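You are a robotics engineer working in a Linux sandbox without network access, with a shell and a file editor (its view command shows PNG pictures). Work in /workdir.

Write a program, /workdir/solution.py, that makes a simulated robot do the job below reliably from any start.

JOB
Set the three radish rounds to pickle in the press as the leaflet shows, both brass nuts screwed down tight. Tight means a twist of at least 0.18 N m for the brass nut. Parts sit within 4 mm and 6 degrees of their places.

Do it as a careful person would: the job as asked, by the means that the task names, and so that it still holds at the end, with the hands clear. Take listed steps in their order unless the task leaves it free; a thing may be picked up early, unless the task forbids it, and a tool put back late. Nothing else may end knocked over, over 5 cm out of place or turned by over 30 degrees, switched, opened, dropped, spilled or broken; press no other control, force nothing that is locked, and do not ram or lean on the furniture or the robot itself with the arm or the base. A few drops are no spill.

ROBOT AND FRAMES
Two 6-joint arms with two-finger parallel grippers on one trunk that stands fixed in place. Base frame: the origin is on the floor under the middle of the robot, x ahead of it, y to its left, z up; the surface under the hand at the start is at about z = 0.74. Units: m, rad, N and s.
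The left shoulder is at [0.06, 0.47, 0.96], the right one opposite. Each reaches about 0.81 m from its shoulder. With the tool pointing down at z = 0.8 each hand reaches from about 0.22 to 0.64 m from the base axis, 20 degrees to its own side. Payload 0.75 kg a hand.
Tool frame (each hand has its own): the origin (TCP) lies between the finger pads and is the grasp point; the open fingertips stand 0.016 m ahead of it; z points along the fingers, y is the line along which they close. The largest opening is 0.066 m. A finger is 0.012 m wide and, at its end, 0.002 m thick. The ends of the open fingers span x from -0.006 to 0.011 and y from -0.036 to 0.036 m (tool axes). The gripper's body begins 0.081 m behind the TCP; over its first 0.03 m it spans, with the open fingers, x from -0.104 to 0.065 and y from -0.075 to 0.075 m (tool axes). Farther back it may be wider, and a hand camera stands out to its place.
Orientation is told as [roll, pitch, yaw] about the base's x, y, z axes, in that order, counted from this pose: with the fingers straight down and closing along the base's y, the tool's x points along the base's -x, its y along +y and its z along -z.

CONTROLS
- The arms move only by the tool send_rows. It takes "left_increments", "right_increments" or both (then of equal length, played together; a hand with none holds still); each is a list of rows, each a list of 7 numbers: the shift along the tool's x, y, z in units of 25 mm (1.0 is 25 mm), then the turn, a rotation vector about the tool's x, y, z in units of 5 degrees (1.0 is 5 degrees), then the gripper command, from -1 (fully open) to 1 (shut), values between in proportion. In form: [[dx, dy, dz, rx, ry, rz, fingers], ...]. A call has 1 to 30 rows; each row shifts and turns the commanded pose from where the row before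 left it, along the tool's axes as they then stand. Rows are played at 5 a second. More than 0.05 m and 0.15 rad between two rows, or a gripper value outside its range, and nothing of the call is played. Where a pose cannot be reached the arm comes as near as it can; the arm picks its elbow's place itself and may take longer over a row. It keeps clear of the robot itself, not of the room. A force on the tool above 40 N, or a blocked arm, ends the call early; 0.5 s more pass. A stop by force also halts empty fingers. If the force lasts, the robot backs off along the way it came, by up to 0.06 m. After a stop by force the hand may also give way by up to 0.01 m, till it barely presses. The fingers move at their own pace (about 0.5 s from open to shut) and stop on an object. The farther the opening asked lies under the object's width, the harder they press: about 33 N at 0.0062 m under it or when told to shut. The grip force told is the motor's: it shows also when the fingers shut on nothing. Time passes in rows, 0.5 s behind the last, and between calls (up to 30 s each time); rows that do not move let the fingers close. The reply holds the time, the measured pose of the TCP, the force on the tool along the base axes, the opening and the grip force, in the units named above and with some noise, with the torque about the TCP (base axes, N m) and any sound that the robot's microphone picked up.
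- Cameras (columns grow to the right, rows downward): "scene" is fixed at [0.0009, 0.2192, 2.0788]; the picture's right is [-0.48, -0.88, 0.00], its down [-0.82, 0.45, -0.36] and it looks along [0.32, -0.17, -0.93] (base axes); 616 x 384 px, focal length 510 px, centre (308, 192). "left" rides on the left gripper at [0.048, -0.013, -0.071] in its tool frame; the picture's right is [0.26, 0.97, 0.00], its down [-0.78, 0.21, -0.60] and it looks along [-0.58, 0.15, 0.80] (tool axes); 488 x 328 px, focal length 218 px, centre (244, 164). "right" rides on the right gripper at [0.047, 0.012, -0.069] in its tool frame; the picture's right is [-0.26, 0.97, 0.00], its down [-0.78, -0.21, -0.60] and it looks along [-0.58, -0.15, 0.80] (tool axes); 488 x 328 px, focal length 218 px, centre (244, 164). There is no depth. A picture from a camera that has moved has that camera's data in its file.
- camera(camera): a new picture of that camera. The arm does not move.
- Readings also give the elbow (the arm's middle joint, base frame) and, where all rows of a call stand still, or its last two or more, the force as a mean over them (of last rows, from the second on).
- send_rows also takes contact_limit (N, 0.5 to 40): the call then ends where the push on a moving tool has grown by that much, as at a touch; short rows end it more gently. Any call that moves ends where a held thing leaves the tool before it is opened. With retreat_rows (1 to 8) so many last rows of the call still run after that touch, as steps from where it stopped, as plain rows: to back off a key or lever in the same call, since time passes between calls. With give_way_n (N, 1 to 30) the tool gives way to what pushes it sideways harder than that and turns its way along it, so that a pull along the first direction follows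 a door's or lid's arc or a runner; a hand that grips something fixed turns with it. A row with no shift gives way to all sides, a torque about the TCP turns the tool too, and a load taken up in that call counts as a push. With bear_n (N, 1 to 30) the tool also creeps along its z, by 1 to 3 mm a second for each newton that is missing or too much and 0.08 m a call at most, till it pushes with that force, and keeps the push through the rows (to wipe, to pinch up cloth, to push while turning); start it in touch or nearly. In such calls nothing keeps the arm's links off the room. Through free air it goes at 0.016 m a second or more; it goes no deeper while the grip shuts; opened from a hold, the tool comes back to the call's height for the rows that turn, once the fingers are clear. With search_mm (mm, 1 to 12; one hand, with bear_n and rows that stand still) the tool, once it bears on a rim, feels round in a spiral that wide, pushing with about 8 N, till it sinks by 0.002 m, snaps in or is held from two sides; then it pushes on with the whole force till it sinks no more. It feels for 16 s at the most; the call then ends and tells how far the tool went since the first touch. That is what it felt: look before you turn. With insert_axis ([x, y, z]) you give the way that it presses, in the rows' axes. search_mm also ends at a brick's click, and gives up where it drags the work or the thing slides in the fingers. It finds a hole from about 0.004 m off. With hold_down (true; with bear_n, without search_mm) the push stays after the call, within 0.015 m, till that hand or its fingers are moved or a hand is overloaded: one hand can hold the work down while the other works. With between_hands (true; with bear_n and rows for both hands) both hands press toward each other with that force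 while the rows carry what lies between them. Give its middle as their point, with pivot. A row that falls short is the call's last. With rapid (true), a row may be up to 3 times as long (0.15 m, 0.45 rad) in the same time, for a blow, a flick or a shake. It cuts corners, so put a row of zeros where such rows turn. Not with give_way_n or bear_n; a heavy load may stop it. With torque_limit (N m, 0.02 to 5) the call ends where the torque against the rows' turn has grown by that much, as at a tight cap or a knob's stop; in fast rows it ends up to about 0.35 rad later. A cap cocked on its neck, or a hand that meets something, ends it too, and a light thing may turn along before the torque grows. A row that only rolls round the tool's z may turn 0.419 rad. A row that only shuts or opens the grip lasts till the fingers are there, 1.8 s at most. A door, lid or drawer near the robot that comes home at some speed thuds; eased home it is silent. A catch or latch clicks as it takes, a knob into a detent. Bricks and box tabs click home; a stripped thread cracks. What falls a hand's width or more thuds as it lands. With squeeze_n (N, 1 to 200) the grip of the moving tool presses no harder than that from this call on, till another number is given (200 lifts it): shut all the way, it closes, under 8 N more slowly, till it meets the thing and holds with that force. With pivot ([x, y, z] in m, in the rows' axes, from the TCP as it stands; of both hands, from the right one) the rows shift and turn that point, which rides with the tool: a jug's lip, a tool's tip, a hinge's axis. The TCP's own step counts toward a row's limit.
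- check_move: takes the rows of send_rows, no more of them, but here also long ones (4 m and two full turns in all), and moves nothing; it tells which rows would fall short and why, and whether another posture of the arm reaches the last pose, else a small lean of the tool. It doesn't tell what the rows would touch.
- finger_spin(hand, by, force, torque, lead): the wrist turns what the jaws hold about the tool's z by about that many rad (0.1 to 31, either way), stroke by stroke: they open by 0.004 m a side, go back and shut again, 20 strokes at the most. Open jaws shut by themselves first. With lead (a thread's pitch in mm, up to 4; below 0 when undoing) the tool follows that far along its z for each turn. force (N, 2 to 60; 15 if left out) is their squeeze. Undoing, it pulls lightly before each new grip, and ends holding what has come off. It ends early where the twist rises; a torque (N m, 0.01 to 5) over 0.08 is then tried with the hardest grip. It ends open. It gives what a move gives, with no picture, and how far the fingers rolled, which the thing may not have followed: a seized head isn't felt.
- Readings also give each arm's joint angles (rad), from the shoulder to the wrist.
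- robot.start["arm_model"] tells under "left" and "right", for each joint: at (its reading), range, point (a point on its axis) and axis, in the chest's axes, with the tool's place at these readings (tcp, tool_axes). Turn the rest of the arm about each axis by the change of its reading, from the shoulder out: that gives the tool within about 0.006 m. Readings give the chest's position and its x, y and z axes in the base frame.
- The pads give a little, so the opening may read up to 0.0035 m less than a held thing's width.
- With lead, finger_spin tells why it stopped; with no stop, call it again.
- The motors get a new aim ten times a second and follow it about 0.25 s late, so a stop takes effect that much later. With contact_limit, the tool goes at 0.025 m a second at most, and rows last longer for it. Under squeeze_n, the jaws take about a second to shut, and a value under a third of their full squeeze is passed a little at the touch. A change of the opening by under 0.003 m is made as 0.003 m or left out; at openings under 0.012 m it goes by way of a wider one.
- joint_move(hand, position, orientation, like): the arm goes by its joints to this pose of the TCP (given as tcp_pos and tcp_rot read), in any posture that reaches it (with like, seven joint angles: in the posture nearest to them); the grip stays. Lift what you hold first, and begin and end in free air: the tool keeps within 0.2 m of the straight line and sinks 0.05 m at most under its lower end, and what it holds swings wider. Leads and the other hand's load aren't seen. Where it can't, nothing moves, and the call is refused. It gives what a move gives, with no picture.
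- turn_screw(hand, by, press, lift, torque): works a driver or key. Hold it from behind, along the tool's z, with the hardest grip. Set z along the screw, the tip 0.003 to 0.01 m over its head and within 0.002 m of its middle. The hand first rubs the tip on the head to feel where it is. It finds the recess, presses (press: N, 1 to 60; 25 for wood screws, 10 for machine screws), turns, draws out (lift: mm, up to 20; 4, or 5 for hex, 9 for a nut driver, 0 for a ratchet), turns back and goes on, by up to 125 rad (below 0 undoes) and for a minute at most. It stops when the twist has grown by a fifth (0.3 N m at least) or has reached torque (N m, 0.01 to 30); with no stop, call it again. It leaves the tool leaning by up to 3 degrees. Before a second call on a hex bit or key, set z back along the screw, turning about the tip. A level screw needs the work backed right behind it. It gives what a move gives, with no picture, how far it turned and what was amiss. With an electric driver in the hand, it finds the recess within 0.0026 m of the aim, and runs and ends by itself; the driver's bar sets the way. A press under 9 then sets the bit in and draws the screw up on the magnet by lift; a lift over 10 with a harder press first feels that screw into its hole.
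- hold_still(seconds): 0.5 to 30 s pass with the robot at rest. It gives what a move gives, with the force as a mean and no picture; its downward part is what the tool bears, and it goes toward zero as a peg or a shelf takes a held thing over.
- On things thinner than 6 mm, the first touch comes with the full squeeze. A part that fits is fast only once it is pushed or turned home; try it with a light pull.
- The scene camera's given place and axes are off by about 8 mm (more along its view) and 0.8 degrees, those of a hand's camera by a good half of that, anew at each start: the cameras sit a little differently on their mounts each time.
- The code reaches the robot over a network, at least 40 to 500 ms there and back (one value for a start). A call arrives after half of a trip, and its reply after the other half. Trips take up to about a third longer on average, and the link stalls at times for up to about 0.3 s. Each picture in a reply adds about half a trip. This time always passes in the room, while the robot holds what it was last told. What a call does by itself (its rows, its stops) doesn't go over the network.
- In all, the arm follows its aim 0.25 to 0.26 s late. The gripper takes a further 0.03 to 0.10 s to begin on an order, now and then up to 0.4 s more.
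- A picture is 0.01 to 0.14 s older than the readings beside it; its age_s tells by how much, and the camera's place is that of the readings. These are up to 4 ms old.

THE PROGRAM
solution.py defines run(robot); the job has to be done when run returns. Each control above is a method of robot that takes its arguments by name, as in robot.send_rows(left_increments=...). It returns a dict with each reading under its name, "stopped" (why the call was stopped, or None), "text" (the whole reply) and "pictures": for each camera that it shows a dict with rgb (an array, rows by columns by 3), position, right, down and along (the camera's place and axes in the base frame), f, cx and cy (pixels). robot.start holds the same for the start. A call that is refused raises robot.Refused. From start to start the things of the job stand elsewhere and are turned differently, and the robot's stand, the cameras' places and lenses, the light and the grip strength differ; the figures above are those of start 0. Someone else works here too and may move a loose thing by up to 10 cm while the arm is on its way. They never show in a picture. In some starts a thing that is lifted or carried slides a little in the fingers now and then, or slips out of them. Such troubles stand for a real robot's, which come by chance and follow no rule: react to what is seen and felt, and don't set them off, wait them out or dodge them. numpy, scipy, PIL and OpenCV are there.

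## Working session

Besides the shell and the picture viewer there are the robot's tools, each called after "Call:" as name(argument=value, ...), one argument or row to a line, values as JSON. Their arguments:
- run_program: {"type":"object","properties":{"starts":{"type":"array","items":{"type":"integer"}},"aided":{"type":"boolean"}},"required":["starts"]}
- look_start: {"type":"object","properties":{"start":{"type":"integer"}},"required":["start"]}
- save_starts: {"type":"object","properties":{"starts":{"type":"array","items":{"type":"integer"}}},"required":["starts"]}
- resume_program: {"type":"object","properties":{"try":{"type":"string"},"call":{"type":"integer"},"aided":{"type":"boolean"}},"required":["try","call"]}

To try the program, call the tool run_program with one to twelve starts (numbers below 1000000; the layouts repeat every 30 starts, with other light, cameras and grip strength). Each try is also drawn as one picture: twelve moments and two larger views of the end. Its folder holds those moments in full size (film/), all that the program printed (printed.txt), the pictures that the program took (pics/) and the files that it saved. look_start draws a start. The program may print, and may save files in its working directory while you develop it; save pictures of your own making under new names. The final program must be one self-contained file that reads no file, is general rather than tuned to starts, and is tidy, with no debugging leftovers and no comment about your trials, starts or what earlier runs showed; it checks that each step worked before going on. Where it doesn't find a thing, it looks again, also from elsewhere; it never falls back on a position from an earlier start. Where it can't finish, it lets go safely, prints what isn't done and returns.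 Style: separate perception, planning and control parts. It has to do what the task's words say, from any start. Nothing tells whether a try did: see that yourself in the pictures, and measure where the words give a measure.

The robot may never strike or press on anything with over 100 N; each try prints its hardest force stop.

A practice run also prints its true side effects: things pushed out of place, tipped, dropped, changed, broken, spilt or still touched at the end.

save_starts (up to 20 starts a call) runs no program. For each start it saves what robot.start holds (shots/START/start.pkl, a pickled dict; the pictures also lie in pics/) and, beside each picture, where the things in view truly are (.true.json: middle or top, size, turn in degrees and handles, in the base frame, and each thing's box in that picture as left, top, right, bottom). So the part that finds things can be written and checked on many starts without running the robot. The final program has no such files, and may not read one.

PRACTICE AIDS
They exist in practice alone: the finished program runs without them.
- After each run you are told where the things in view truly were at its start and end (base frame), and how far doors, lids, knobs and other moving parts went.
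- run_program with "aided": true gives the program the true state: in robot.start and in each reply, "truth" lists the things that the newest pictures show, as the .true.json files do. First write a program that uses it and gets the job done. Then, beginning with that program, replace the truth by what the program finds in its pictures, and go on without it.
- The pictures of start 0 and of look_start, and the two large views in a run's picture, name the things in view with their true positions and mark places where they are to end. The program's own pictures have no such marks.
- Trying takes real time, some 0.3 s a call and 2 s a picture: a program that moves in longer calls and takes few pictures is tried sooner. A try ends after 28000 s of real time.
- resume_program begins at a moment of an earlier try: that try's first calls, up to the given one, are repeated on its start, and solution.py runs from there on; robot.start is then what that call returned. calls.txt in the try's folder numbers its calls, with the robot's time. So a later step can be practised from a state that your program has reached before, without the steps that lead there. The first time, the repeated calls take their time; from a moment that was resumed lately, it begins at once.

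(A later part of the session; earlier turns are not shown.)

```bash
cd /workdir && cat src/43_planner.py
```

```text
# ======================================================================================
# Planning: the next move that brings a part nearer to its seat
# ======================================================================================

# The hand takes the thing at thing.pose @ turn @ grip and lets it go at target @ grip.
Carry = namedtuple("Carry", "merit thing hand grip turn opening target seat")
Tightening, Tipping = namedtuple("Tightening", Carry._fields), namedtuple("Tipping", Carry._fields)
Option = namedtuple("Option", "merit turn")
Slide = namedtuple("Slide", "thing hand press shift")
Centring = namedtuple("Centring", "thing hand press seat")
Drag = namedtuple("Drag", "hand post grip shift")

TUB_REACH = (0.475, 0.008)  # no farther ahead and aside, each hand gets straight over its post
BOARD_LEEWAY = 0.028


def flood(regions, source):
    """Steps from the source cell to each cell, where each step keeps within one of the regions."""
    steps = np.full(regions[0].shape, np.inf)
    steps[source] = 0
    for count in range(1, sum(steps.shape)):
        kernel = cv2.getStructuringElement(cv2.MORPH_CROSS if count % 2 else cv2.MORPH_RECT, (3, 3))
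        for region in regions:
            front = cv2.dilate((region & (steps < count)).astype(np.uint8), kernel) > 0
            steps[front & region & np.isinf(steps)] = count
    return steps


def upright(T):
    return flat_pose(*T[:2, 3], yaw_of(T), T[2, 3])


def widened(points, margin):
    return np.vstack([points + offset for offset in circle(2 * margin, 8)[0]])


class Planner:
    """Chooses hands, grips and stopovers by the reach and the room that they leave."""

    def __init__(self, world, models):
        self.world, self.models = world, models
        self.random = np.random.default_rng(0)
        self.board_moved = False  # it is eased aside once at the most
        self.tub_rest, self.tub_moves = None, 0  # where the tub was last left, and the moves since
        self.mishaps = {hand: [] for hand in SIDE}  # tool poses at which a step has failed

    def _rate(self, hand, terrain, tools, opening, rise=0.05):
        """Merit of each tool pose, by the reach and the room that it leaves."""
        model = self.models[hand]
        slack = np.minimum(reach_slack(model, tools), reach_slack(model, raised(tools, rise)))
        room = np.full(slack.shape, -1.0)
        room[slack > 0] = terrain.room(tools[slack > 0], hand_points(hand, opening))
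        merits = np.minimum(slack / 0.08, 1) + 0.1 * slack + 14 * np.sqrt(np.abs(room))
        return np.where(room < 0, -np.inf, merits - self._distrust(hand, tools))

    def _merits(self, hand, terrain, shape, T, opening, rise=0.05):
        """Merit of each grip (rows) at each turn that leaves the thing the same (columns)."""
        grips = GRIPS[shape]
        tools = (T @ grips.turns)[None] @ grips.poses[:, None]
        return self._rate(hand, terrain, tools, opening, rise) - grips.costs[:, None] / 2

    def _distrust(self, hand, tools):
        """How often steps have failed at or over these tool poses."""
        return sum((np.linalg.norm((tools - failed)[..., :2, 3], axis=-1) < 0.012) * 0.7 *
                   (np.linalg.norm((tools - failed)[..., :3, :3], axis=(-1, -2)) < 0.17)
                   for failed in self.mishaps[hand])

    def _options(self, terrain, shape, T, opening, rise=0.05, styles=True):
        """For each hand and grip: its merit at the best of those turns, and that turn."""
        merits = np.array([self._merits(hand, terrain, shape, T, opening, rise) for hand in SIDE])
        return Option(np.where(styles, merits.max(2), -np.inf), merits.argmax(2))

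    def _seat_options(self, terrain, seat):
        return self._options(terrain, seat.shape, self.world.tub.pose @ seat.pose,
                             GRIPS[seat.shape].width + 0.002, seat.entry + 0.005, seat.styles)

    def _pick_options(self, terrain, thing):
        """Open wide where there is room, else narrowly."""
        found = []
        for gap, cost in ((0.016, 0.0), (0.007, 0.6)):
            opening = GRIPS[thing.shape].width + gap
            option = self._options(terrain, thing.shape, self.world.resting(thing), opening)
            found.append((Option(option.merit - cost, option.turn), opening))
        return found

    @staticmethod
    def _pairing(first, second):
        """Merits of holding on from one pose to the other; the worse end counts the more."""
        return np.minimum(first.merit, second.merit) + (first.merit + second.merit) / 2

    def _carry(self, thing, picks, place, target, seat=None):
        grips, carries = GRIPS[thing.shape], []
        for pick, opening in picks:
            merits = self._pairing(pick, place)
            best = np.unravel_index(merits.argmax(), merits.shape)
            carries.append(Carry(merits[best], thing, list(SIDE)[best[0]], grips.poses[best[1]],
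                                 grips.turns[pick.turn[best]], opening,
                                 target @ grips.turns[place.turn[best]], seat))
        return self._best(carries)

    @staticmethod
    def _best(carries):
        return max((c for c in carries if c and c.merit > -np.inf), key=lambda c: c.merit, default=None)

    def direct(self, thing, seat):
        terrain = Terrain(self.world, thing)
        return self._carry(thing, self._pick_options(terrain, thing), self._seat_options(terrain, seat),
                           self.world.tub.pose @ seat.pose, seat)

    def _free_spots(self, terrain, thing):
        """Poses on the table or the board at which the thing would lie well clear of all else."""
        places = list(itertools.product(np.arange(0.24, 0.64, 0.015), np.arange(-0.4, 0.41, 0.015)))
        yaws = np.arange(0, thing.shape.symmetry or 0.1, math.pi / 8)
        spots = []
        for level, margin in ((TABLE_Z, 0.016), (TABLE_Z + BOARD.size[2], 0.008)):
            poses = np.array([flat_pose(x, y, yaw, level) for x, y in places for yaw in yaws])
            spots += list(poses[terrain.crowding(thing.shape, poses, margin) == 0])
        return np.reshape(spots, (-1, 4, 4))[self.random.permutation(len(spots))[:300]]

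    def _turned_spots(self, terrain, thing):
        """Free spots, each at all the turns that leave the thing the same."""
        spots = (self._free_spots(terrain, thing)[:, None] @ GRIPS[thing.shape].turns).reshape(-1, 4, 4)
        if not len(spots):
            raise Setback(f"there is no free spot for the {thing.shape.name}")
        return spots

    def stopover(self, thing, seat=None, keep_off=None):
        """A carry to a free spot: one from which the seat is reached, or one off the given points."""
        terrain, shape = Terrain(self.world, thing), thing.shape
        if keep_off is not None:
            terrain.reserve(keep_off)
        picks = self._pick_options(terrain, thing)
        if not any(np.isfinite(pick.merit).any() for pick, _ in picks):
            return None
        onward, carries = seat and self._seat_options(terrain, seat), []
        for spot in self._free_spots(terrain, thing):
            place = self._options(terrain, shape, spot, picks[0][1])
            carry = self._carry(thing, picks, place, spot)
            if carry:
                legs = sorted((carry.merit, self._pairing(place, onward if seat else place).max()))
                way = np.linalg.norm(spot[:3, 3] - thing.position)
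                carries.append(carry._replace(merit=0.8 * legs[0] + 0.2 * legs[1] - way - 0.8))
        return self._best(carries)

    def righting(self, nut):
        """Tip a toppled nut toward its foot; where the hand cannot lean so far, carry it into the open."""
        terrain, grips, steepest = Terrain(self.world, nut), GRIPS[nut.shape], len(LEANS) - 1
        spots, moves = self.random.permutation(self._turned_spots(terrain, nut))[:900], []
        for (pick, opening), (k, hand) in itertools.product(self._pick_options(terrain, nut), enumerate(SIDE)):
            roomy = np.min([self._rate(hand, terrain, spots @ T @ grips.poses[steepest], grips.width + 0.016)
                            for T in (np.eye(4), tipped(nut.shape))], axis=0)
            spot = spots[roomy.argmax()]
            merits = pick.merit[k] + roomy.max() + self._rate(hand, terrain, spot @ grips.poses, opening)
            merits[steepest] += 3
            style = merits.argmax()
            moves.append((Tipping if style == steepest else Carry)(
                merits[style], nut, hand, grips.poses[style], grips.turns[pick.turn[k, style]], opening, spot, None))
        return self._best(moves)

    def rest_for(self, arm):
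        """A free spot nearby on which the hand can put down its load, as it now holds it."""
        thing, grips = arm.load, GRIPS[arm.load.shape]
        terrain = Terrain(self.world, thing)
        spots = self._turned_spots(terrain, thing)
        tools = spots @ inverse(arm.hold)
        slack = np.minimum(reach_slack(arm.model, tools), reach_slack(arm.model, raised(tools, 0.05)))
        room = terrain.room(raised(tools, 0.004), hand_points(arm.hand, grips.width + 0.016))
        ways = np.linalg.norm((tools - arm.tool)[:, :3], axis=(1, 2))
        merits = np.minimum(slack, 0.08) * 20 + 2 * np.sign(room) + 80 * room.clip(0) - 0.3 * ways
        return spots[np.argmax(merits - self._distrust(arm.hand, tools))]

    def _presses(self, thing, shifts, passable):
        """Ways to put shut fingertips on top of the thing, and at which shifts each is feasible."""
        shape, presses, feasible = thing.shape, [], []
        around = Terrain(self.world, thing)
        itself = Terrain(self.world, *(t for t in self.world.things if t is not thing))
        spots = np.array(list(itertools.product((0, -1, 1), (0, -1, 1), (0,))), float)
        spots = (spots if shape.symmetry else unit(spots)) * (shape.size / 2 - 0.011)
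        for spot, (lean, swing), hand in itertools.product(spots, np.radians(PRESS_STYLES), SIDE):
            point = apply(thing.pose, spot + shape.top_at(spot) * UP)
            R = tool_turn(bearing(hand, point) + swing, lean, bearing(hand, point))
            press = pose(point - R @ [PINCH[0], 0, FINGERTIP], R)
            press = raised(press, np.abs(R[2, :2]) @ [0.0065, 0.0022])
            if itself.room(raised(press, 0.003)[None], hand_points(hand, 0.0)) > 0:
                tools, model = shifted(press, shifts), self.models[hand]
                fine = passable & (reach_slack(model, raised(tools, -0.012)) > 0.005)
                fine &= reach_slack(model, raised(tools, 0.03)) > 0
                fine[fine] = around.room(raised(tools[fine], 0.003), hand_points(hand, 0.0)) >= 0.004
                presses.append((hand, press))
                feasible.append(fine)
        return presses, np.array(feasible)

    def slide(self, thing, seat):
        """A straight slide toward the nearest place at which the thing can be picked up, best for good."""
        terrain, shape, half = Terrain(self.world, thing), thing.shape, 26
        here, cells = (half, half), np.dstack(np.indices((2 * half + 1,) * 2))
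        shifts = (cells - here) @ np.eye(2, 3) * 0.01
        poses = shifted(flat_pose(*thing.position[:2], yaw_of(thing.pose)), shifts)
        crowding = terrain.crowding(shape, poses.reshape(-1, 4, 4), 0.008).reshape(poses.shape[:2])
        presses, feasible = self._presses(thing, shifts, crowding <= crowding[here] + 0.5)
        regions = [feasible[[hand == other for other, _ in presses]].any(0) for hand in SIDE]
        way, onward = flood(regions, here), self._seat_options(terrain, seat)
        merits = np.full(way.shape, -np.inf)
        for cell in map(tuple, cells[np.isfinite(way) & (crowding == 0) & (cells.sum(2) % 2 == 0)]):
            pick = self._options(terrain, shape, poses[cell], GRIPS[shape].width + 0.016)
            merits[cell] = max(self._pairing(pick, onward).max(), 2 * pick.merit.max() - 2.5) - 0.04 * way[cell]
        if np.isinf(merits.max()):
            return None
        rest = flood(regions, np.unravel_index(merits.argmax(), merits.shape))
        for cell in sorted(map(tuple, cells[rest < rest[here] - 1]), key=lambda c: rest[c] + 0.3 * way[c]):
            rows, columns = np.round(np.linspace(here, cell, 2 * half)).astype(int).T
            for k in np.flatnonzero(feasible[:, rows, columns].all(1)):
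                return Slide(thing, *presses[k], shifts[cell])
        return None

    def unblock(self, thing):
        """A carry that takes a loose neighbour away from the thing."""
        around = widened(apply(thing.pose, thing.shape.corners), 0.09)
        for other in self.world.loose_within(around, thing):
            carry = self.stopover(other, keep_off=around)
            if carry:
                return carry
        return None

    def candidates(self, seat):
        """The parts that may go on a seat; of two nuts, the one on the stud or on its side."""
        loose = [t for t in self.world.things if t.kind is seat.shape and t.pose is not None
                 and not any(fills(t, other) for other in SEATS)]
        if seat.shape is NUT:
            side = (self.world.tub.pose[:3, :3] @ seat.pose[:3, 3])[1]
            return sorted(loose, key=lambda t: (t.seat is not None, side * t.position[1]))[-1:]
        return loose

    def toward(self, seat):
        """The best move toward putting a part on the seat."""
        things = self.candidates(seat)
        if not things:
            return None
        if things[0].shape is not seat.shape:
            return self.righting(things[0]) or self.slide(things[0], seat) or self.unblock(things[0])
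        direct = self._best(self.direct(t, seat) for t in things if t.stopovers > 1 or not self.world.leans(t))
        if direct and direct.merit > 2.8:
            return direct
        if np.isinf(self._seat_options(Terrain(self.world), seat).merit.max()):
            return None
        return (self._best([direct, *(self.stopover(thing, seat) for thing in things)])
                or next(filter(None, (self.slide(thing, seat) for thing in things)), None)
                or self.unblock(things[0]))

    def _tub_place(self, tub):
        """The place for the tub between the arms, and how far the board keeps it from there."""
        posts = np.array([(tub @ post)[:2, 3] for post in POST_PLACES])
        posts[:, 0] = np.minimum(posts[:, 0], TUB_REACH[0])
        place = flat_pose(posts[:, 0].mean(), np.clip(tub[1, 3], -TUB_REACH[1], TUB_REACH[1]),
                          math.atan2(*(posts[1] - posts[0])[::-1]), tub[2, 3])
        terrain = Terrain(self.world, *(t for t in self.world.things if t is not self.world.board))
        allowed = terrain.crowding(TUB, tub[None], 0.006)[0] + 0.5
        for short in np.arange(0, 0.08, 0.004):
            lane = np.array([blend(tub, shifted(place, [short, 0, 0]), k / 5) for k in range(1, 6)])
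            if terrain.crowding(TUB, lane, 0.006).max() <= allowed:
                return lane[-1], short
        return place, 0.0

    def _short_slide(self, thing, shift):
        """The first hand and press that take the thing so far, if there is one."""
        presses, feasible = self._presses(thing, np.linspace(0, shift, 4), np.ones(4, bool))
        return next((press for press, fine in zip(presses, feasible) if fine.all()), None)

    def _board_slide(self, distance):
        shift = np.array([-min(distance, BOARD_LEEWAY), 0, 0])
        way = self._short_slide(self.world.board, shift)
        return way and Slide(self.world.board, *way, shift)

    def _stray_move(self, thing):
        """A move that brings a round, which lies astray in the tub, to the nearest open bay."""
        shifts = [((self.world.tub.pose @ seat.pose - thing.pose)[:3, 3] * [1, 1, 0], seat)
                  for seat in open_seats(self.world) if seat.shape is RADISH]
        shift, seat = min(shifts, key=lambda pair: np.linalg.norm(pair[0]))
        way = self._short_slide(thing, shift)
        return Centring(thing, *way, seat) if way else self.direct(thing, seat)

    def _tub_move(self):
        """The next move that brings the tub within easy reach of both arms; None once it is."""
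        tub = self.world.tub
        place, short = self._tub_place(upright(tub.pose))
        if short > 0.01 and self.world.board.pose is not None and not self.board_moved:
            self.board_moved = True
            return self._board_slide(short + 0.004) or self._tub_move()
        if max(np.linalg.norm(((place - tub.pose) @ post)[:2, 3]) for post in POST_PLACES) < 0.009:
            return None
        lane = np.vstack([apply(T, TUB.footprints[0]) for T in (tub.pose, place)])
        for thing in self.world.loose_within(lane, tub):
            carry = self.stopover(thing, keep_off=widened(lane, 0.02))
            if carry:
                return carry
        with_tub, without = Terrain(self.world), Terrain(self.world, tub)
        grips, drags = GRIPS[POST], []
        for post, hand in itertools.product(POST_PLACES, SIDE):
            start = upright(tub.pose) @ post
            shift = (place @ post - start)[:3, 3]
            merits = np.minimum(self._merits(hand, with_tub, POST, start, grips.width + 0.016),
                                self._merits(hand, without, POST, shifted(start, shift), grips.width))
            style, turn = np.unravel_index(merits.argmax(), merits.shape)
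            pulling = shift @ unit(start[:3, 3] - tub.position)
            if merits.max() > -np.inf and np.linalg.norm(shift) > 0.005:
                drags.append((pulling + np.linalg.norm(shift) + 0.001 * merits.max(),
                              Drag(hand, post, grips.turns[turn] @ grips.poses[style], shift)))
        return max(drags, key=lambda drag: drag[0])[1] if drags else None

    def next_move(self, seat):
        """First the tub is brought near, and the nuts out from behind it before it is built up."""
        tub = self.world.tub
        for thing in self.world.things:
            if thing.pose is not None and thing.seat is None:
                self.world.lay_flat(thing)
        if self.tub_rest is None or np.abs(apply(tub.pose - self.tub_rest, TUB.corners)).max() > 0.015:
            move = self._tub_move() if self.tub_moves < 8 else None
            if move:
                self.tub_moves += 1
                return move
            self.tub_rest, self.tub_moves = tub.pose, 0
        for thing in self.candidates(seat):
            if seat.shape is RADISH and self.world.in_tub(thing):
                return self._stray_move(thing)
            if seat.shape is NUT and thing.seat is not None:
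                carry = self.direct(thing, seat)
                return carry and Tightening(*carry)
        for nut_seat in NUT_SEATS if seat is PLATE_SEAT else ():
            move = self.toward(nut_seat)
            if isinstance(move, Carry) and move.seat is None and move.thing.stopovers < 2:
                return move
        return self.toward(seat)
```

```bash
cd /workdir && grep -n "^\[\(35[89]\|3[6-9][0-9]\|4[0-3][0-9]\) " runs/046_start20/dev.txt | cut -c1-220 | cut -d: -f2- | head -90; python dev/trace.py 046_start20 380 424 | cut -c1-220
```

```text
[358 582s]   SEAT est [0. 0. 0.] true [(array([ 1.,  0., 49.]), 0)]
[358 582s] CARRY bar right lean 0 merit 4.2 [ 443.8 -233.8] -> the bar on the posts
[361 590s]    fit bar 1.01/221 [-0.3  1.2 -0.5] [0.  0.2 0.1] err [ 5.5  3.4 -0.5] yaw -0.1 tilt 0.2/0
[362 591s]    settle r 0 [ 2.2  1.6 -5.8]  
[363 591s]    fit bar 1.02/222 [ 0.6 -0.7 -0.7] [ 0.2 -0.3  0. ] err [ 6.1  2.7 -1.1] yaw -0.1 tilt 0.3/0
[364 592s]    fingers 48 -> 48.1 0.1
[364 592s]    settle r 0 [ 1.8  0.  -3.9]  
[367 596s]    descend r 3 [1.6 0.6 0.8]   1.2/1 1.5/2 1.6/1
[368 598s]    fingers 0 -> 31.4 30.3
[371 600s]    fit bar 1.01/165 [ 0.4 -0.7 -0. ] [ 0.1 -0.1 -0.3] err [ 6.2  1.8 -1.2] yaw 0.5 tilt 0.0/0
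[374 609s]    fit bar 0.95/155 [-0.  -0.   0.1] [-0.1  0.1  0. ] err [ 6.3  1.4 -1.5] yaw 0.8 tilt 1.2/1
[374 609s]    fit tub 1.00/110 [-0.7  1.5  0.8] [0.4 0.3 0. ] err [5.8 2.  0.4] yaw 0.8 tilt 0.5/0
[376 612s]    fit bar 1.00/162 [-0.2 -0.   0.1] [0.  0.2 0. ] err [ 6.1  1.5 -1.6] yaw 0.9 tilt 1.1/1
[376 612s]    fit tub 0.96/75 [ 0.6 -0.   0.2] [ 0.1 -0.4 -0.2] err [5.9 2.3 0.6] yaw 0.6 tilt 0.5/0
[379 615s]    settle r 3 [ 0.8 -1.3 -1.5]  
[380 615s]    fit bar 0.98/160 [-0.3  0.   0.1] [-0.1  0.2  0. ] err [ 5.9  1.3 -1.1] yaw 0.6 tilt 1.0/1
[380 615s]    fit tub 0.95/103 [ 0.2 -0.6  0.3] [ 0.1 -0.3 -0.4] err [6.6 2.2 0.8] yaw 0.2 tilt 0.7/0
[384 619s]    settle r 4 [ 0.9 -0.6  1.9]  
[384 619s]    settle r 0 [ 0.9 -0.6  1.9]  
[387 623s]    descend r 3 [ 1.3  3.2 -1.6]   0.5/0 1.4/2 1.3/2
[388 623s]    fit bar 0.95/150 [0.3 0.4 1.6] [ 0.2 -1.1  0.1] err [ 5.3  1.7 -1.4] yaw 0.2 tilt 2.8/3
[388 623s]    holes [-10.5  -1.3] [array([-108. ,   -1.1]), array([108.4,  -1.1])]
[389 625s]    descend r 1 [ 1.3  0.7 -1.8]   1.3/0
[391 626s]    fit bar 0.92/126 [0.2 0.7 5.7] [ 0.1 -3.   0.3] err [ 6.1  1.7 -1.1] yaw 0.3 tilt 3.4/3
[391 626s]    fit bar 0.92/126 [0.2 0.7 5.7] [ 0.2 -3.   0.3] err [ 6.1  1.7 -1.1] yaw 0.3 tilt 3.5/3
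[391 626s]    holes [-12.2  -1. ] [array([-108.1,    0.2]), array([108.2,   0.7])]
[392 627s]    settle r 1 [ 1.1 -2.4  1.5]  
[393 628s]    descend r 1 [ 0.4  1.5 -3.8]   0.4/1
[395 629s]    fit bar 0.87/109 [0.3 0.3 5.3] [-0.1 -2.9  0.1] err [ 5.7  1.6 -1.3] yaw 1.1 tilt 3.4/3
[395 629s]    fit bar 0.87/109 [0.3 0.2 5.3] [-0.2 -2.9  0.1] err [ 5.7  1.6 -1.3] yaw 1.1 tilt 3.4/3
[395 629s]    holes [-12.4  -1. ] [array([-108.1,   -0. ]), array([108.2,  -0.4])]
[396 631s]    settle r 1 [ 0.1 -0.2 -1.3]  
[397 632s]    descend r 1 [ 0.2  1.5 -1.2]   0.2/1
[399 633s]    fit bar 0.86/98 [ 0.3 -0.3  5.1] [-0.  -2.7 -0.2] err [ 5.8  1.5 -2. ] yaw 0.4 tilt 2.9/3
[399 633s]    fit bar 0.85/89 [ 3.4 -0.4  5.2] [-0.3 -2.8 -0.2] err [ 5.8  4.7 -1.8] yaw 0.4 tilt 3.0/3
[399 633s]    holes [-11.3  -1.7] [array([-108.3,    0.4]), array([108. ,   1.1])]
[400 634s]    settle r 1 [0.3 1.6 1.2]  
[402 637s]    descend r 2 [ 0.8 -2.5  0.4]   0.4/1 0.8/1
[404 638s]    fit bar 0.90/85 [2.1 0.3 9.3] [ 0.4 -5.1  0.1] err [5.3 3.  0.3] yaw 0.6 tilt 5.2/4
[404 638s]    fit bar 0.81/83 [-8.4  0.7  7.6] [ 1.6 -4.3  0.3] err [ 5.  -7.4 -1.4] yaw 0.7 tilt 4.9/4
[404 638s]    holes [-14.9   2.6] [array([-106.3,    0.3]), array([109.6,  -1.7])]
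[405 640s]    settle r 1 [ 1.5 -0.4  1.1]  
[406 641s]    descend r 1 [ 1.3  0.7 -4.5]   1.3/0
[408 642s]    fit bar 0.97/88 [-0.6 -0.5  5.5] [-0.6 -3.1 -0.1] err [ 5.3  2.1 -1.7] yaw 1.2 tilt 3.2/3
[408 642s]    holes [-12.6  -1.9] [array([-108.7,    0.2]), array([107.6,   4.2])]
[409 643s]    settle r 1 [ 0.7 -1.5  0.9]  
[410 644s]    descend r 1 [0.8 0.7 4.1]   0.8/2
[412 646s]    fit bar 0.87/66 [-1.9  0.6  8.2] [ 0.3 -4.3  0.3] err [ 5.7 -0.4 -0.4] yaw 0.4 tilt 4.7/3
[412 646s]    fit bar 0.90/68 [-1.9  1.   9. ] [ 1.8 -4.7  0.3] err [ 5.5 -0.4  0.4] yaw 0.4 tilt 5.6/3
[412 646s]    holes [-14.9   1.3] [array([-109.8,    0.2]), array([106.2,  -2.5])]
[417 651s]    settle r 5 [ 1.3 -2.4 -3.3]  
[418 652s]    descend r 1 [ 11.  -17.4  -5.4]   11.0/6
[420 655s]    fit bar 0.97/62 [ 5.4 -7.1 17. ] [-0.3 -7.2 -3.6] err [ 7.   1.1 -1.6] yaw 0.8 tilt 5.1/4
[420 655s]    holes [-27.  -17.1] [array([-116.7,   13.3]), array([99.4,  4.4])]
[421 657s] SETBACK the right arm stopped short (None)
[426 668s]    fit bar 0.07/5 [-0.2  0.1  0.5] [ 0.  -0.1  0.1] err [-19.9 -10.9 -35.1] yaw 13.8 tilt 0.9/13
[426 668s]    fit bar 0.07/5 [ 1.2 -1.2  0.6] [-0.  -0.3 -0.7] err [-18.6  -9.5 -35. ] yaw 13.0 tilt 0.8/13
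[426 668s]    fit bar 0.80/37 [ 15.5 -21.5  10.3] [  2.5  -2.3 -12. ] err [  2.5   4.1 -25.7] yaw 1.7 tilt 3.2/13
[430 675s]    fingers 6 -> 5.9 0.0
[436 686s] SLIDE bar right 20 [329.7 -20. ] [ 10. -60.]
[438 702s]    fit bar 0.12/16 [ 2.5 -4.2  1.3] [-0.   0.1 -1.8] err [ 41.5 -16.3 -75.7] yaw 9.1 tilt 0.1/8
[438 702s] SETBACK the bar is not where it was
381 r 2 daim [-9  1 -2 15  1  1] dq [  0  -1   5   8 -13   0] lag [ -9 -23 -15   5  10  -2] [ 474.3 -110.1  879.7] F [ 2  3 -1] 
382 r 2 daim [-1 -1 -7  2  6  0] dq [-1  0  0  1  8  0] lag [ -9 -24 -22   6   8  -2] [ 473.4 -111.5  879.5] F [ 0 -1 -2] 
383 r 2 daim [ 5  0 -2 -7  1  7] dq [ 0  1 -2  0  4  2] lag [ -3 -25 -23  -1   6   3] [ 473.2 -111.8  879.7] F [-1  0 -2] 
384 r 2 daim [ 0  1 -3 -1  0 -3] dq [-1 -1 -1  1  0 -2] lag [ -3 -23 -25  -3   6   2] [ 473.7 -111.9  880.7] F [-3 -2 -2] 
385 r 3 daim [ -1  15  27   3 -25  -1] dq [  1   4   7  -2 -18   3] lag [ -4 -12  -4   2  -2  -3] [ 474.7 -111.   876.4] F [0 1 0] 
386 r 3 daim [  1   6  12  -3 -18   1] dq [ -2   3  17  -2 -25  -1] lag [-2 -9 -9  1  5 -1] [ 475.8 -111.8  869.9] F [0 0 2] 
387 r 3 daim [ -5   6   8   7 -13  -7] dq [  0   2   8   1 -11  -1] lag [-7 -5 -8  7  4 -7] [ 475.7 -111.8  866.5] F [1 1 2] 
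389 r 3 daim [ 20  30 -65 -37  53  29] dq [  8  33 -55 -25  56  17] lag [  5  -8 -18  -4   1   5] [ 476.1 -112.   864.4] F [-4 -4  0] 
390 r 2 daim [  2 -12   6  -2  -4   1] dq [ 3 -1  2 -5 -3  5] lag [  4 -20 -14  -1   0   2] [ 475.9 -111.4  864.2] F [0 0 0] 
392 r 2 daim [ -5  -1 -20   5  22   4] dq [ 1  0 -7  0 14  3] lag [ -2 -22 -26   3   8   3] [ 474.9 -111.6  866.1] F [-2 -2 -2] 
393 r 3 daim [ 20  47 -49 -44  42  23] dq [ 14  29 -49 -37  43  24] lag [  4  -4 -26  -4   8   2] [ 475.8 -110.5  864.8] F [-5 -5  1] 
394 r 2 daim [ 1  2 -2 -2  1 -4] dq [ 0  4 -4  0  3  1] lag [  5  -6 -24  -6   5  -3] [ 475.9 -110.6  864. ] F [-5 -6  2] 
396 r 2 daim [ -6 -15 -14   6  20  -5] dq [  0   1 -15   0  19  -2] lag [ -1 -21 -23   0   6  -6] [ 475.8 -110.5  868.3] F [-3 -3 -1] 
397 r 3 daim [ 20  51 -56 -41  49  16] dq [ 15  39 -59 -39  53   8] lag [  3  -8 -20  -1   3   2] [ 476.  -109.8  864.8] F [-6 -6  1] 
398 r 2 daim [ -4 -12  14   1  -6  -3] dq [ 0  1 -1 -1  2  0] lag [ -1 -22  -5   1  -5  -2] [ 475.9 -109.9  864.6] F [2 0 1] 
400 r 2 daim [  0   1 -30  -1  26  -8] dq [  1   0 -17  -1  20  -6] lag [ -1 -21 -17   1   1  -4] [ 475.9 -109.7  869.9] F [-2 -1 -2] 
401 r 3 daim [ 16  51 -59 -31  50  35] dq [ 10  32 -47 -27  41  26] lag [  4  -2 -29  -3  10   6] [ 476.  -109.5  866.6] F [-6 -6  1] 
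402 r 3 daim [-5  4 14  5 -8 -3] dq [  0  17 -11   1   7   1] lag [  0 -14  -4   1  -5   2] [ 475.6 -109.8  860.6] F [-5 -5  1] 
403 r 3 daim [  5 -29   3  -6  -3   5] dq [ 1 -1  0 -3 -1  2] lag [  4 -43  -2  -1  -7   5] [ 475.9 -109.8  861.2] F [ 3  2 -2] 
405 r 2 daim [  9  21 -38 -31  38   8] dq [ 10   3 -26 -25  29   8] lag [  3 -25 -15  -7   2   5] [ 475.7 -109.5  867.7] F [-3 -2 -3] 
406 r 3 daim [ 15  67 -81 -40  66 -26] dq [ 16  52 -80 -42  63 -13] lag [  3 -11 -16  -5   5  -9] [ 475.9 -108.7  863.6] F [-5 -5  0] 
407 r 2 daim [ -4 -13  14  -1  -2  -2] dq [ 1  1 -2 -6  7 -8] lag [ -2 -26   0   0  -5  -2] [ 475.7 -110.1  864. ] F [1 1 0] 
409 r 2 daim [  2   2 -32  -1  22  -7] dq [  0   2 -13   1  15  -3] lag [ -1 -25 -19  -1   3  -6] [ 475.4 -110.2  866.8] F [-3 -3 -2] 
410 r 3 daim [  12  109 -163  -26  116   32] dq [   8  101 -180  -24  123   17] lag [  4 -18  -2  -3  -5   8] [ 476.6 -108.3  863.8] F [-2 -3  2] 
411 r 2 daim [ -4 -30  16   1  -5   2] dq [  0  -5  18   1 -12   5] lag [  0 -43  -4  -3   2   5] [ 476.2 -108.7  861.1] F [ 3  2 -2] 
413 r 2 daim [  13  102 -170  -26  101  -17] dq [   4   56 -118  -19   72   -8] lag [  8   3 -55  -9  32  -4] [ 477.8 -107.8  864.4] F [2 2 0] 
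414 r 2 daim [  2 -24  27   0 -14  11] dq [ 2 -2 10 -3 -5  5] lag [  8 -19 -39  -7  23   2] [ 477.2 -107.8  862.9] F [ 4  3 -1] 
415 r 2 daim [-6 -2 -1 11  2 -7] dq [  1   5 -10   3   9   0] lag [  2 -26 -29   2  16  -6] [ 476.2 -107.5  863.2] F [ 3  1 -2] 
416 r 2 daim [  0   4 -11   0   7  -2] dq [  0   6 -16   0  10  -1] lag [  2 -28 -25   2  13  -6] [ 476.3 -107.5  864.6] F [ 1 -1 -4] 
417 r 2 daim [  0   4 -11   2   7  -2] dq [ 0  2 -6 -1  4 -2] lag [  3 -25 -30   4  15  -7] [ 476.5 -107.7  865.5] F [ 1 -2 -2] 
418 r 3 daim [ 23 102 -14 -60  74 -60] dq [ 20  62 -34 -53  52 -44] lag [  6  15 -10  -2  37 -22] [ 468.  -113.6  845.1] F [8 8 6] 
419 r 9 daim [ -4 -22   0  -2  14  -6] dq [  1  17 -22  -9  47 -23] lag [  1 -24  12   5   4  -6] [ 463.2 -119.1  844.7] F [ 2  0 -2] 
421 r 3 daim [ 27  85   0 -87 -22 -34] dq [ 17  -9  88 -53 -47   1] lag [ 11  70 -76 -29  30 -40] [ 461.4 -123.1  829.3] F [ 1  2 11] 
422 r 2 daim [0 0 0 0 0 0] dq [ 0  5 -9 -2  5 -2] lag [ 11  65 -67 -27  24 -39] [ 461.4 -123.1  829.2] F [ 1  2 11] 
423 r 8 daim [   1 -270  316    8  -47   25] dq [   8 -202  279   16  -50   19] lag [  4  -2 -30 -35  27 -33] [ 443.1 -134.8  867.2] F [ 8 11 -3] 
424 r 30 daim [ 271 -229  838   97 -520  431] dq [ 238 -275  813   79 -486  419] lag [ 38  44  -6 -18  -7 -20] [ 293.4 -139.3  790.9] F [ 3 -3 12] 
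```

View /workdir/runs/046_start20/film.png

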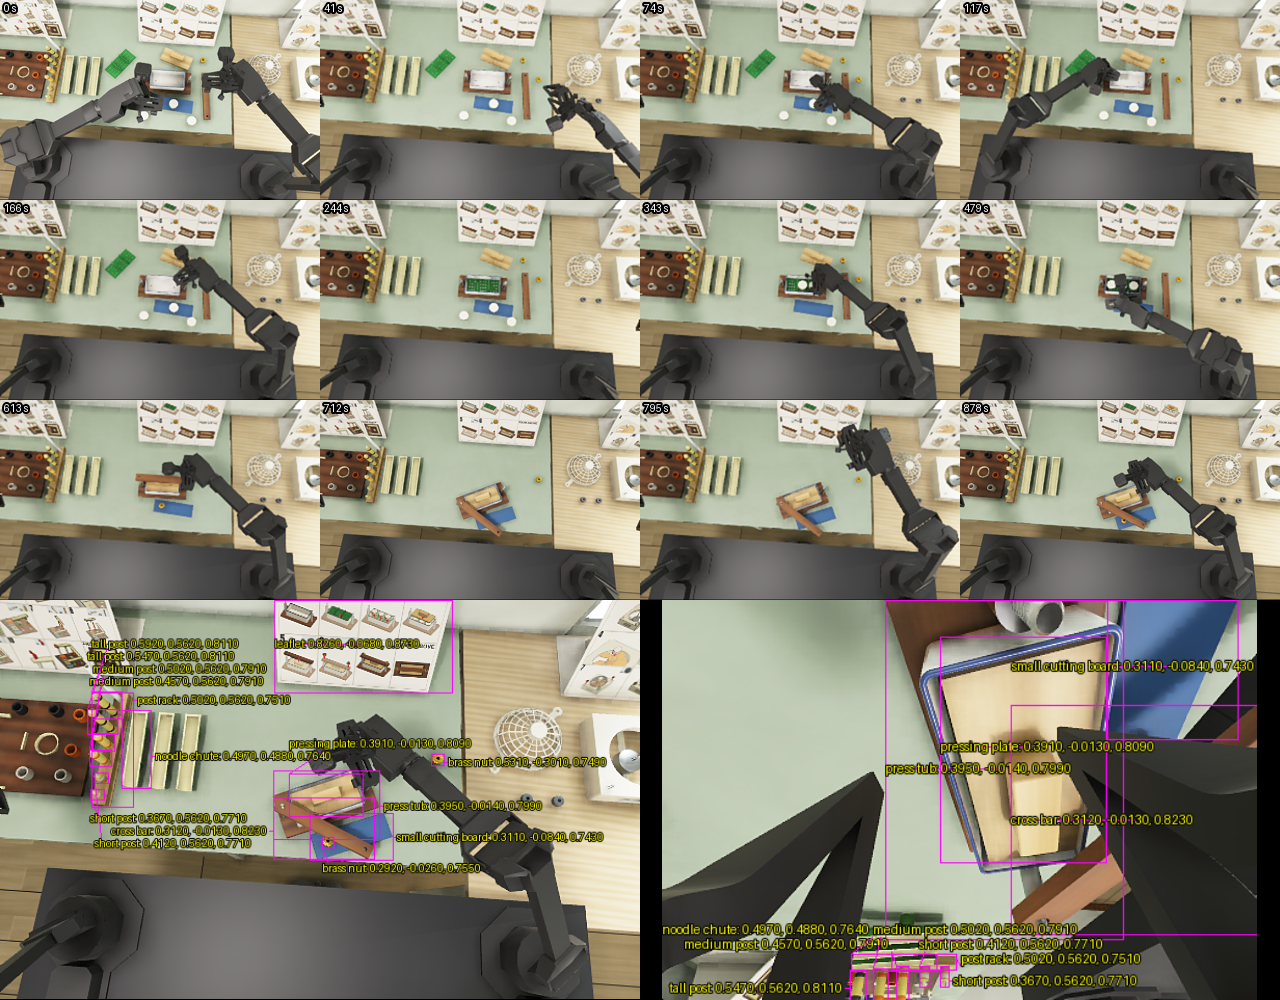

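```bash
cd /workdir && cat src/62_fitting_in.py src/61_skills.py
```

```text
# ======================================================================================
# Control: putting parts in their seats
# ======================================================================================

STUD_TIP, THREAD_LENGTH = 0.012, 0.008  # above a seated nut: the stud's tip, and its first thread
TIP_GAP = 0.004  # the hand turns so much higher than it would hold a seated nut, to clear the bar
STROKE = 1.5 * math.pi
TIGHT = 0.18
TIPPING = 0.18  # a moment about a level axis beyond this is not the joints' friction


def seated(bench, arm, local):
    """The pose of the tool at which its load has this pose along the tub's axes."""
    return bench.world.tub.pose @ local @ inverse(arm.hold)


def line_up(bench, arm, local, height, focus):
    """Hold the load so high over its pose along the tub's axes, by sight."""
    bench.look(arm, bench.world.tub, raised(seated(bench, arm, local), height), focus)
    bench.travel(arm, raised(seated(bench, arm, local), height + 0.004))
    for _ in range(2):
        bench.look_again(arm, bench.world.tub, 0.5)
        arm.settle(raised(seated(bench, arm, local), height), 0.001, turn=0.007)


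def lower_in(bench, arm, seat, local):
    """Down to just over the seat. A part that catches is lifted, and shifted away from that side."""
    tub, offset = bench.world.tub, np.zeros(3)
    for corner in itertools.islice(itertools.cycle(circle(2, 4)[0] @ rot_z(math.pi / 4)), 7):
        goal = seated(bench, arm, shifted(local, offset))
        contact = (arm.descend(raised(goal, seat.entry - 0.004), 0.004, TIPPING)
                   or arm.descend(raised(goal, 0.008), tipping=TIPPING))
        if not contact or contact.tool[2, 3] < goal[2, 3] + 0.006:
            return
        away = np.cross(contact.moment, UP) @ tub.pose[:3, :3]
        away = np.sign(away) * (np.abs(away) > 0.09)
        offset = np.clip(0.6 * offset + 0.0011 * (away if away.any() else corner), -0.002, 0.002)
        rise(arm, 0.007)
        bench.look_again(arm, tub, 0.5)
        goal = seated(bench, arm, shifted(local, offset))
        arm.settle(raised(goal, min(arm.miss(goal)[1], seat.entry + 0.007)), 0.001, turn=0.007)
    raise Setback(f"the {arm.load.shape.name} does not go in")


def touch_down(arm, goal):
    """The last millimetres; the touch pushes the tool aside, which is made good before letting go."""
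    arm.settle(raised(goal, arm.miss(goal)[1]), 0.001, 0.01, rounds=3)
    height = arm.land(goal, 0.004)
    if not -0.011 < height < 0.006:
        raise Setback(f"the {arm.load.shape.name} does not come to rest at the right height")
    arm.settle(raised(goal, height + 0.001), 0.0012, 0.003, rounds=4)


def leave(bench, arm, seat, gap):
    """Let go of the load in its seat."""
    thing = arm.load
    depth = release(arm, gap)
    bench.world.put(thing, seat.pose)
    rise(arm, depth + seat.entry + 0.01)


def centre(bench, plan):
    """Slide a round that lies in the tub, but off its seat, to the middle of the bay."""
    thing, arm, tub = plan.thing, bench.use(plan.hand), bench.world.tub
    offset = plan.press[:3, 3] - thing.position
    bench.inspect(arm, thing, raised(plan.press, 0.045), spread(5, 0.2))
    if not fills(thing, plan.seat):
        thing.attempts += 1
        press = pose(thing.position + offset, plan.press[:3, :3])
        bench.travel(arm, raised(press, 0.03))
        rub(arm, thing, press, (tub.pose @ plan.seat.pose - thing.pose)[:3, 3] * [1, 1, 0])
        bench.world.lay_flat(thing)
        bench.world.put(thing, inverse(tub.pose) @ thing.pose)
        bench.inspect(arm, thing, arm.tool, spread(np.array([4, 4, 0.2]), 0.05))


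def put_in_tub(bench, arm, seat, local):
    """The walls guide a broad part, but a round lies free in its bay and is measured there."""
    thing = arm.load
    line_up(bench, arm, local, seat.entry + 0.007, local)
    lower_in(bench, arm, seat, local)
    if thing.shape is RADISH:
        bench.picture(arm)
    touch_down(arm, seated(bench, arm, local))
    leave(bench, arm, seat, 0.005)
    if thing.shape is RADISH:
        thing.attempts += 1
        bench.inspect(arm, thing, arm.tool, spread(np.array([2, 2, 0.2]), 0.05))


def probes(step, rings):
    """Offsets to try in turn: none at first, then round ever wider rings."""
    yield from (np.zeros(3), np.zeros(3))
    for ring in range(1, rings + 1):
        yield from circle(2 * ring * step, 6 * ring)[0]


def hole_heights(bench, arm):
    """How far the two holes of the held bar stand above the tops of the studs, by sight."""
    bench.picture(arm, widths=(1.0, 2.5))
    bar = inverse(bench.world.tub.pose) @ arm.load.pose
    return [(bar @ post)[2, 3] - TUB.size[2] for post in POST_PLACES]


def put_on_posts(bench, arm, seat, local):
    """The bar is tipped a little, so that the hole between the fingers takes its stud first."""
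    tub, hole = bench.world.tub, POST_PLACES[0]

    def goal(tip=0.0, swing=0.0):
        turn = pose(rotation=rot_z(swing) @ rot_y(-tip))
        return tub.pose @ local @ hole @ turn @ inverse(hole) @ inverse(arm.hold)

    line_up(bench, arm, inverse(tub.pose) @ goal(0.025) @ arm.hold, seat.entry + 0.005,
            raised(local @ hole, seat.entry))
    for offset in probes(0.002, 2):
        arm.settle(raised(shifted(goal(0.025), offset), seat.entry + 0.005), 0.001, turn=0.005)
        arm.descend(raised(shifted(goal(0.025), offset), seat.entry - 0.013), stride=0.006)
        if hole_heights(bench, arm)[0] < -0.005:
            break
        rise(arm, 0.008)
    else:
        raise Setback("the bar does not go on the first post")
    bench.world.place(tub, shifted(tub.pose, (arm.load.pose @ hole - tub.pose @ local @ hole)[:3, 3] * [1, 1, 0]))
    for swing in (0, 0, 1, -1, 2, -2, 3, -3):
        arm.descend(raised(goal(0.0, 0.009 * swing), seat.entry - 0.013), stride=0.004)
        arm.push(raised(goal(0.0, 0.009 * swing), seat.entry - 0.013), 0.003)
        if hole_heights(bench, arm)[1] < -0.005:
            break
        arm.settle(raised(goal(0.05, 0.009 * swing), seat.entry - 0.008), 0.002, turn=0.005)
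    else:
        raise Setback("the bar does not go on the second post")
    if arm.land(goal(), 0.006) > 0.005:
        raise Setback("the bar does not come down on the plate")
    leave(bench, arm, seat, 0.014)


def find_stud(arm, goal):
    """Tap the stud's tip beside the goal, then on and round the goal, till the nut sinks onto it."""
    aside, tip = 0.005 * goal[:3, 1], -np.inf
    for offset in (aside, np.zeros(3), -aside, *probes(0.003, 2)):
        arm.settle(raised(shifted(goal, offset), STUD_TIP + 0.004), 0.001, 0.002)
        height = arm.land(shifted(goal, offset), 0.004, beyond=0.008, gently=False)
        if height < tip - 0.0035:
            return
        tip = max(tip, height)
        rise(arm, 0.008)
    raise Setback("the nut does not go on its stud")


def regrip(arm, axis, squeeze, on_pad=0.0):
    """Let go of the nut, turn the hand back and take hold again, so far along the pads."""
    arm.set_fingers(GRIPS[NUT].width + 0.012)
    arm.roll(-STROKE / 2 - arm.rolled)
    goal = pose(axis, tool_turn(yaw_of(arm.tool) + math.pi)) @ pose((-on_pad, 0, 0))
    arm.settle(goal, 0.0015, 0.0015, rounds=4)
    arm.set_fingers(0.0, squeeze_n=squeeze)
    if abs(arm.opening - GRIPS[NUT].width) > 0.004:
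        raise Setback("the nut is not between the fingers")


def wring(arm):
    """Turn in small steps till the pads slip; tells the twist that the nut has held against."""
    start, twists, held = arm.tool, [], 0.0
    while len(twists) < 14 and held < 1.8 * TIGHT and arm.miss(start)[0] < 0.003:
        arm.roll(0.025)
        twists.append(arm.moment[2])
        held = max(held, sum(twists[-3:]) / 3)
    return held


def run_down(arm, level):
    """Spin the nut with a grip that slips before the tub would turn, then tighten it.

    The twist that is read includes friction, so a narrow pass has to be repeated.
    """
    axis, twists = np.r_[arm.tool[:2, 3], level], []
    for _ in range(18):
        if twists or arm.roll(STROKE / 2 - arm.rolled, pace=0.17, torque_limit=0.1):
            regrip(arm, axis, 200, PINCH[0])
            twists = [twist for twist in (*twists, wring(arm)) if twist > TIGHT]
            if max(twists, default=0) > (1.8 - 0.2 * len(twists)) * TIGHT:
                return
        else:
            axis[:2] = (axis[:2] + arm.tool[:2, 3]) / 2
        if not twists:
            regrip(arm, axis, 19)
    raise Setback("the nut does not get tight")


def tighten(bench, arm, seat, level):
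    """A nut that may have taken the thread is never pulled up, whatever goes wrong."""
    nut = arm.load
    try:
        run_down(arm, level)
    except Setback:
        release(arm, 0.012)
        bench.world.put(nut, raised(seat.pose, THREAD_LENGTH))
        raise
    leave(bench, arm, seat, 0.012)


def screw_on(bench, arm, seat, local):
    line_up(bench, arm, local, STUD_TIP + 0.005, raised(local, seat.entry))
    find_stud(arm, seated(bench, arm, local))
    tighten(bench, arm, seat, arm.tool[2, 3] - THREAD_LENGTH + TIP_GAP)


def screw_further(bench, plan):
    """Go on with a nut that was left on its stud."""
    arm, tub = bench.use(plan.hand), bench.world.tub
    local = raised(inverse(tub.pose) @ plan.target @ plan.grip, TIP_GAP)
    goal = approach(bench, arm, tub, local, depth_of(NUT, plan.grip) + STUD_TIP + 0.008)
    plan.thing.seat = None
    grasp(arm, goal, GRIPS[NUT], plan.opening)
    arm.load, arm.hold = plan.thing, inverse(plan.grip)
    tighten(bench, arm, plan.seat, goal[2, 3])


def install(bench, carry):
    """Pick a part up and put it in its seat."""
    tub, seat = bench.world.tub, carry.seat
    local = inverse(tub.pose) @ carry.target
    if seat.shape in BROAD:
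        arm = bench.use(carry.hand)
        arm.set_fingers(FULL_OPENING)
        bench.look(arm, tub, raised(carry.target @ carry.grip, seat.entry), local)
    fitting = {BAR: put_on_posts, NUT: screw_on}.get(seat.shape, put_in_tub)
    fitting(bench, pick(bench, carry), seat, local)


# ======================================================================================
# Control: carrying, sliding and drawing things
# ======================================================================================

def approach(bench, arm, thing, local, clearance):
    """Bring the open hand over its pose along the thing's axes, by sight; returns that pose."""
    arm.set_fingers(FULL_OPENING)
    bench.look(arm, thing, raised(upright(thing.pose) @ local, clearance))
    hover = within_reach(arm.model, raised(upright(thing.pose) @ local, clearance))
    bench.travel(arm, hover)
    arm.settle(hover, 0.003, 0.005, 0.03)
    bench.look_again(arm, thing)
    return upright(thing.pose) @ local


def grasp(arm, goal, grips, opening):
    """Go down round the thing and close on it."""
    arm.set_fingers(opening)
    arm.settle(raised(goal, arm.miss(goal)[1]), 0.002, 0.005)
    arm.descend(goal, stride=0.012)
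    if arm.miss(goal)[1] > 0.008:
        raise Setback("the fingers came down on something")
    arm.set_fingers(0.0, squeeze_n=grips.squeeze)
    if abs(arm.opening - grips.width) > 0.005:
        raise Setback("the fingers did not close on the part")


def rise(arm, height):
    """Straight up, as far as the reach allows; a push that the arm has built up is let go first."""
    arm.relax()
    arm.move(within_reach(arm.model, raised(arm.tool, height)), 0.01)


def back_off(bench, arm):
    """Up into free air; a load that has slipped out or is caught is left behind."""
    if arm.load:
        with contextlib.suppress(Setback):
            rise(arm, 0.06)
            if arm.opening > 0.4 * GRIPS[arm.load.shape].width:
                return
        lost, arm.load = arm.load, None
        lost.pose = arm.tool @ arm.hold
        bench.world.lay_flat(lost)
    arm.set_fingers(arm.opening + 0.006)
    rise(arm, 0.06)
    arm.set_fingers(FULL_OPENING)


def depth_of(shape, grip):
    """How far the fingertips reach below the thing's top."""
    return shape.size[2] - apply(grip, [0, 0, FINGERTIP])[2] + 0.004


def pick(bench, carry):
    thing, arm = carry.thing, bench.use(carry.hand)
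    thing.pose = thing.pose @ carry.turn
    goal = approach(bench, arm, thing, carry.grip, depth_of(thing.shape, carry.grip) + 0.012)
    grasp(arm, goal, GRIPS[thing.shape], carry.opening)
    arm.load, arm.hold, thing.seat = thing, inverse(arm.tool) @ thing.pose, None
    arm.hold[1, 3] = inverse(carry.grip)[1, 3]
    rise(arm, 0.025)
    bench.picture(arm, widths=(1.0, 2.5))
    return arm


def release(arm, gap):
    """Open a little; tells how far the fingers have to rise to be clear of the thing."""
    thing, depth = arm.load, depth_of(arm.load.shape, inverse(arm.hold))
    thing.pose, arm.load = arm.tool @ arm.hold, None
    arm.set_fingers(GRIPS[thing.shape].width + gap)
    return depth


def lower_on_table(bench, arm, target):
    thing = arm.load
    bench.travel(arm, raised(target @ inverse(arm.hold), 0.03))
    bench.picture(arm)
    goal = target @ inverse(arm.hold)
    arm.move(raised(goal, 0.012))
    if arm.land(goal, 0.006, beyond=0.016) > 0.011:
        raise Setback(f"something lies where the {thing.shape.name} is to be put down")
    rise(arm, release(arm, 0.014) + 0.03)
    arm.set_fingers(FULL_OPENING)


def put_down(bench, arm, target):
    thing = arm.load
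    lower_on_table(bench, arm, target)
    thing.stopovers += 1
    bench.world.lay_flat(thing)
    bench.locate(bench.picture(arm), thing, resting_doubt(thing.shape, 4, 3))


def tip_over(bench, plan):
    """Put a toppled nut down so steeply that it falls on its next side; the next look checks that."""
    nut = plan.thing
    lower_on_table(bench, pick(bench, plan), plan.target @ tipped(nut.shape))
    nut.shape, nut.pose = FALLEN_NUT if nut.shape is UPTURNED_NUT else NUT, plan.target


def haul(arm, start, shift):
    """Draw something along; the aim leads by as much as friction needs."""
    goal, aim = shifted(start, shift), start
    near = min(0.003, 0.2 * np.linalg.norm(shift))
    for _ in range(6):
        rest = (goal - arm.tool)[:3, 3] * [1, 1, 0]
        if rest @ unit(shift) < near or np.linalg.norm((aim - arm.tool)[:2, 3]) > 0.06:
            break
        arm.push(shifted(aim, rest), 0.008, aim)
        aim = shifted(aim, rest)
    arm.relax()


def rub(arm, thing, press, shift):
    """Press shut fingertips on the thing and take it along."""
    arm.set_fingers(0.0, squeeze_n=200)
    press = raised(press, arm.land(press, 0.008, beyond=0.016))
    arm.push(raised(press, -0.011))
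    haul(arm, raised(press, -0.011), shift)
    thing.pose = shifted(thing.pose, (arm.tool - press)[:3, 3] * [1, 1, 0])
    rise(arm, 0.05)


def slide(bench, plan):
    thing, arm = plan.thing, bench.use(plan.hand)
    rub(arm, thing, approach(bench, arm, thing, inverse(upright(thing.pose)) @ plan.press, 0.02), plan.shift)
    bench.survey()


def drag(bench, plan):
    """Take the tub by a post and draw it along."""
    tub, arm = bench.world.tub, bench.use(plan.hand)
    local = plan.post @ plan.grip
    goal = approach(bench, arm, tub, local, depth_of(TUB, local) + 0.012)
    grasp(arm, goal, GRIPS[POST], GRIPS[POST].width + 0.016)
    start = arm.tool
    haul(arm, start, plan.shift)
    post = (tub.pose @ plan.post + arm.tool - start)[:2, 3]
    along = unit(post - (tub.pose @ inverse(plan.post))[:2, 3]) * np.sign(plan.post[0, 3])
    bench.world.place(tub, flat_pose(*(post - along * plan.post[0, 3]), math.atan2(*along[::-1])))
    arm.set_fingers(GRIPS[POST].width + 0.016)
    rise(arm, depth_of(TUB, local) + 0.03)
    arm.set_fingers(FULL_OPENING)
    bench.locate(bench.picture(arm), tub, resting_doubt(TUB, 8, 5))
```

```bash
cd /workdir && cat dev/show.py; python dev/show.py 046_start20 "[380,388,391,404,412,420]" 1.3
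```

```text
exec(open('/workdir/dev/lib.py').read())
NAMED={s.name:s for s in (TUB,GRID,RADISH,PLATE,BAR,NUT,BOARD,UPTURNED_NUT,FALLEN_NUT)}
def load(run):
    d=pickle.load(open(glob.glob(f'/workdir/runs/{run}*/log.pkl')[0],'rb')); off=d.get('offset',0)
    for f in d['fits']:
        rep=d['log'][f['n']-off][2]; f['hand']=list(rep['pictures'])[0]; f['rec']=rep['pictures'][f['hand']]; p=Picture(f['rec']['rgb'],f['place'],f['lens']); p.blocked=np.unpackbits(f['blocked']).reshape(328,488); f['pic']=p
        f['others']=[(NAMED[a],b) for a,b in f['others']]; f['shape']=NAMED[f['shape']]
    return d
if __name__=='__main__':
    d=load(sys.argv[1]); ns=eval(sys.argv[2]); z=float(sys.argv[3]) if len(sys.argv)>3 else 1; ims=[]
    for n in ns:
        fs=[f for f in d['fits'] if f['n']==n]
        if fs: ims.append(overlay(fs[0]['pic'],[(f['shape'],f['pose'],match_edges(f['pic'],f['shape'],f['pose'],spread(.1,.1),f['others'])) for f in fs],z))
        else: ims.append(cv2.resize(list(d['log'][n-d.get('offset',0)][2]['pictures'].values())[0]['rgb'][:,:,::-1].astype(np.uint8),(int(488*z),int(328*z))))
    sheet(ims,max(1,int(1950//(488*z))),'/workdir/tmp/a.png',1,ns)Traceback (most recent call last):
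  File "/workdir/dev/show.py", line 10, in <module>
    d=load(sys.argv[1]); ns=eval(sys.argv[2]); z=float(sys.argv[3]) if len(sys.argv)>3 else 1; ims=[]
  File "/workdir/dev/show.py", line 6, in load
    rep=d['log'][f['n']-off][2]; f['hand']=list(rep['pictures'])[0]; f['rec']=rep['pictures'][f['hand']]; p=Picture(f['rec']['rgb'],f['place'],f['lens']); p.blocked=np.unpackbits(f['blocked']).reshape(328,488); f['pic']=p
                                                ~~~^^^^^^^^^^^^
KeyError: 'pictures'
```

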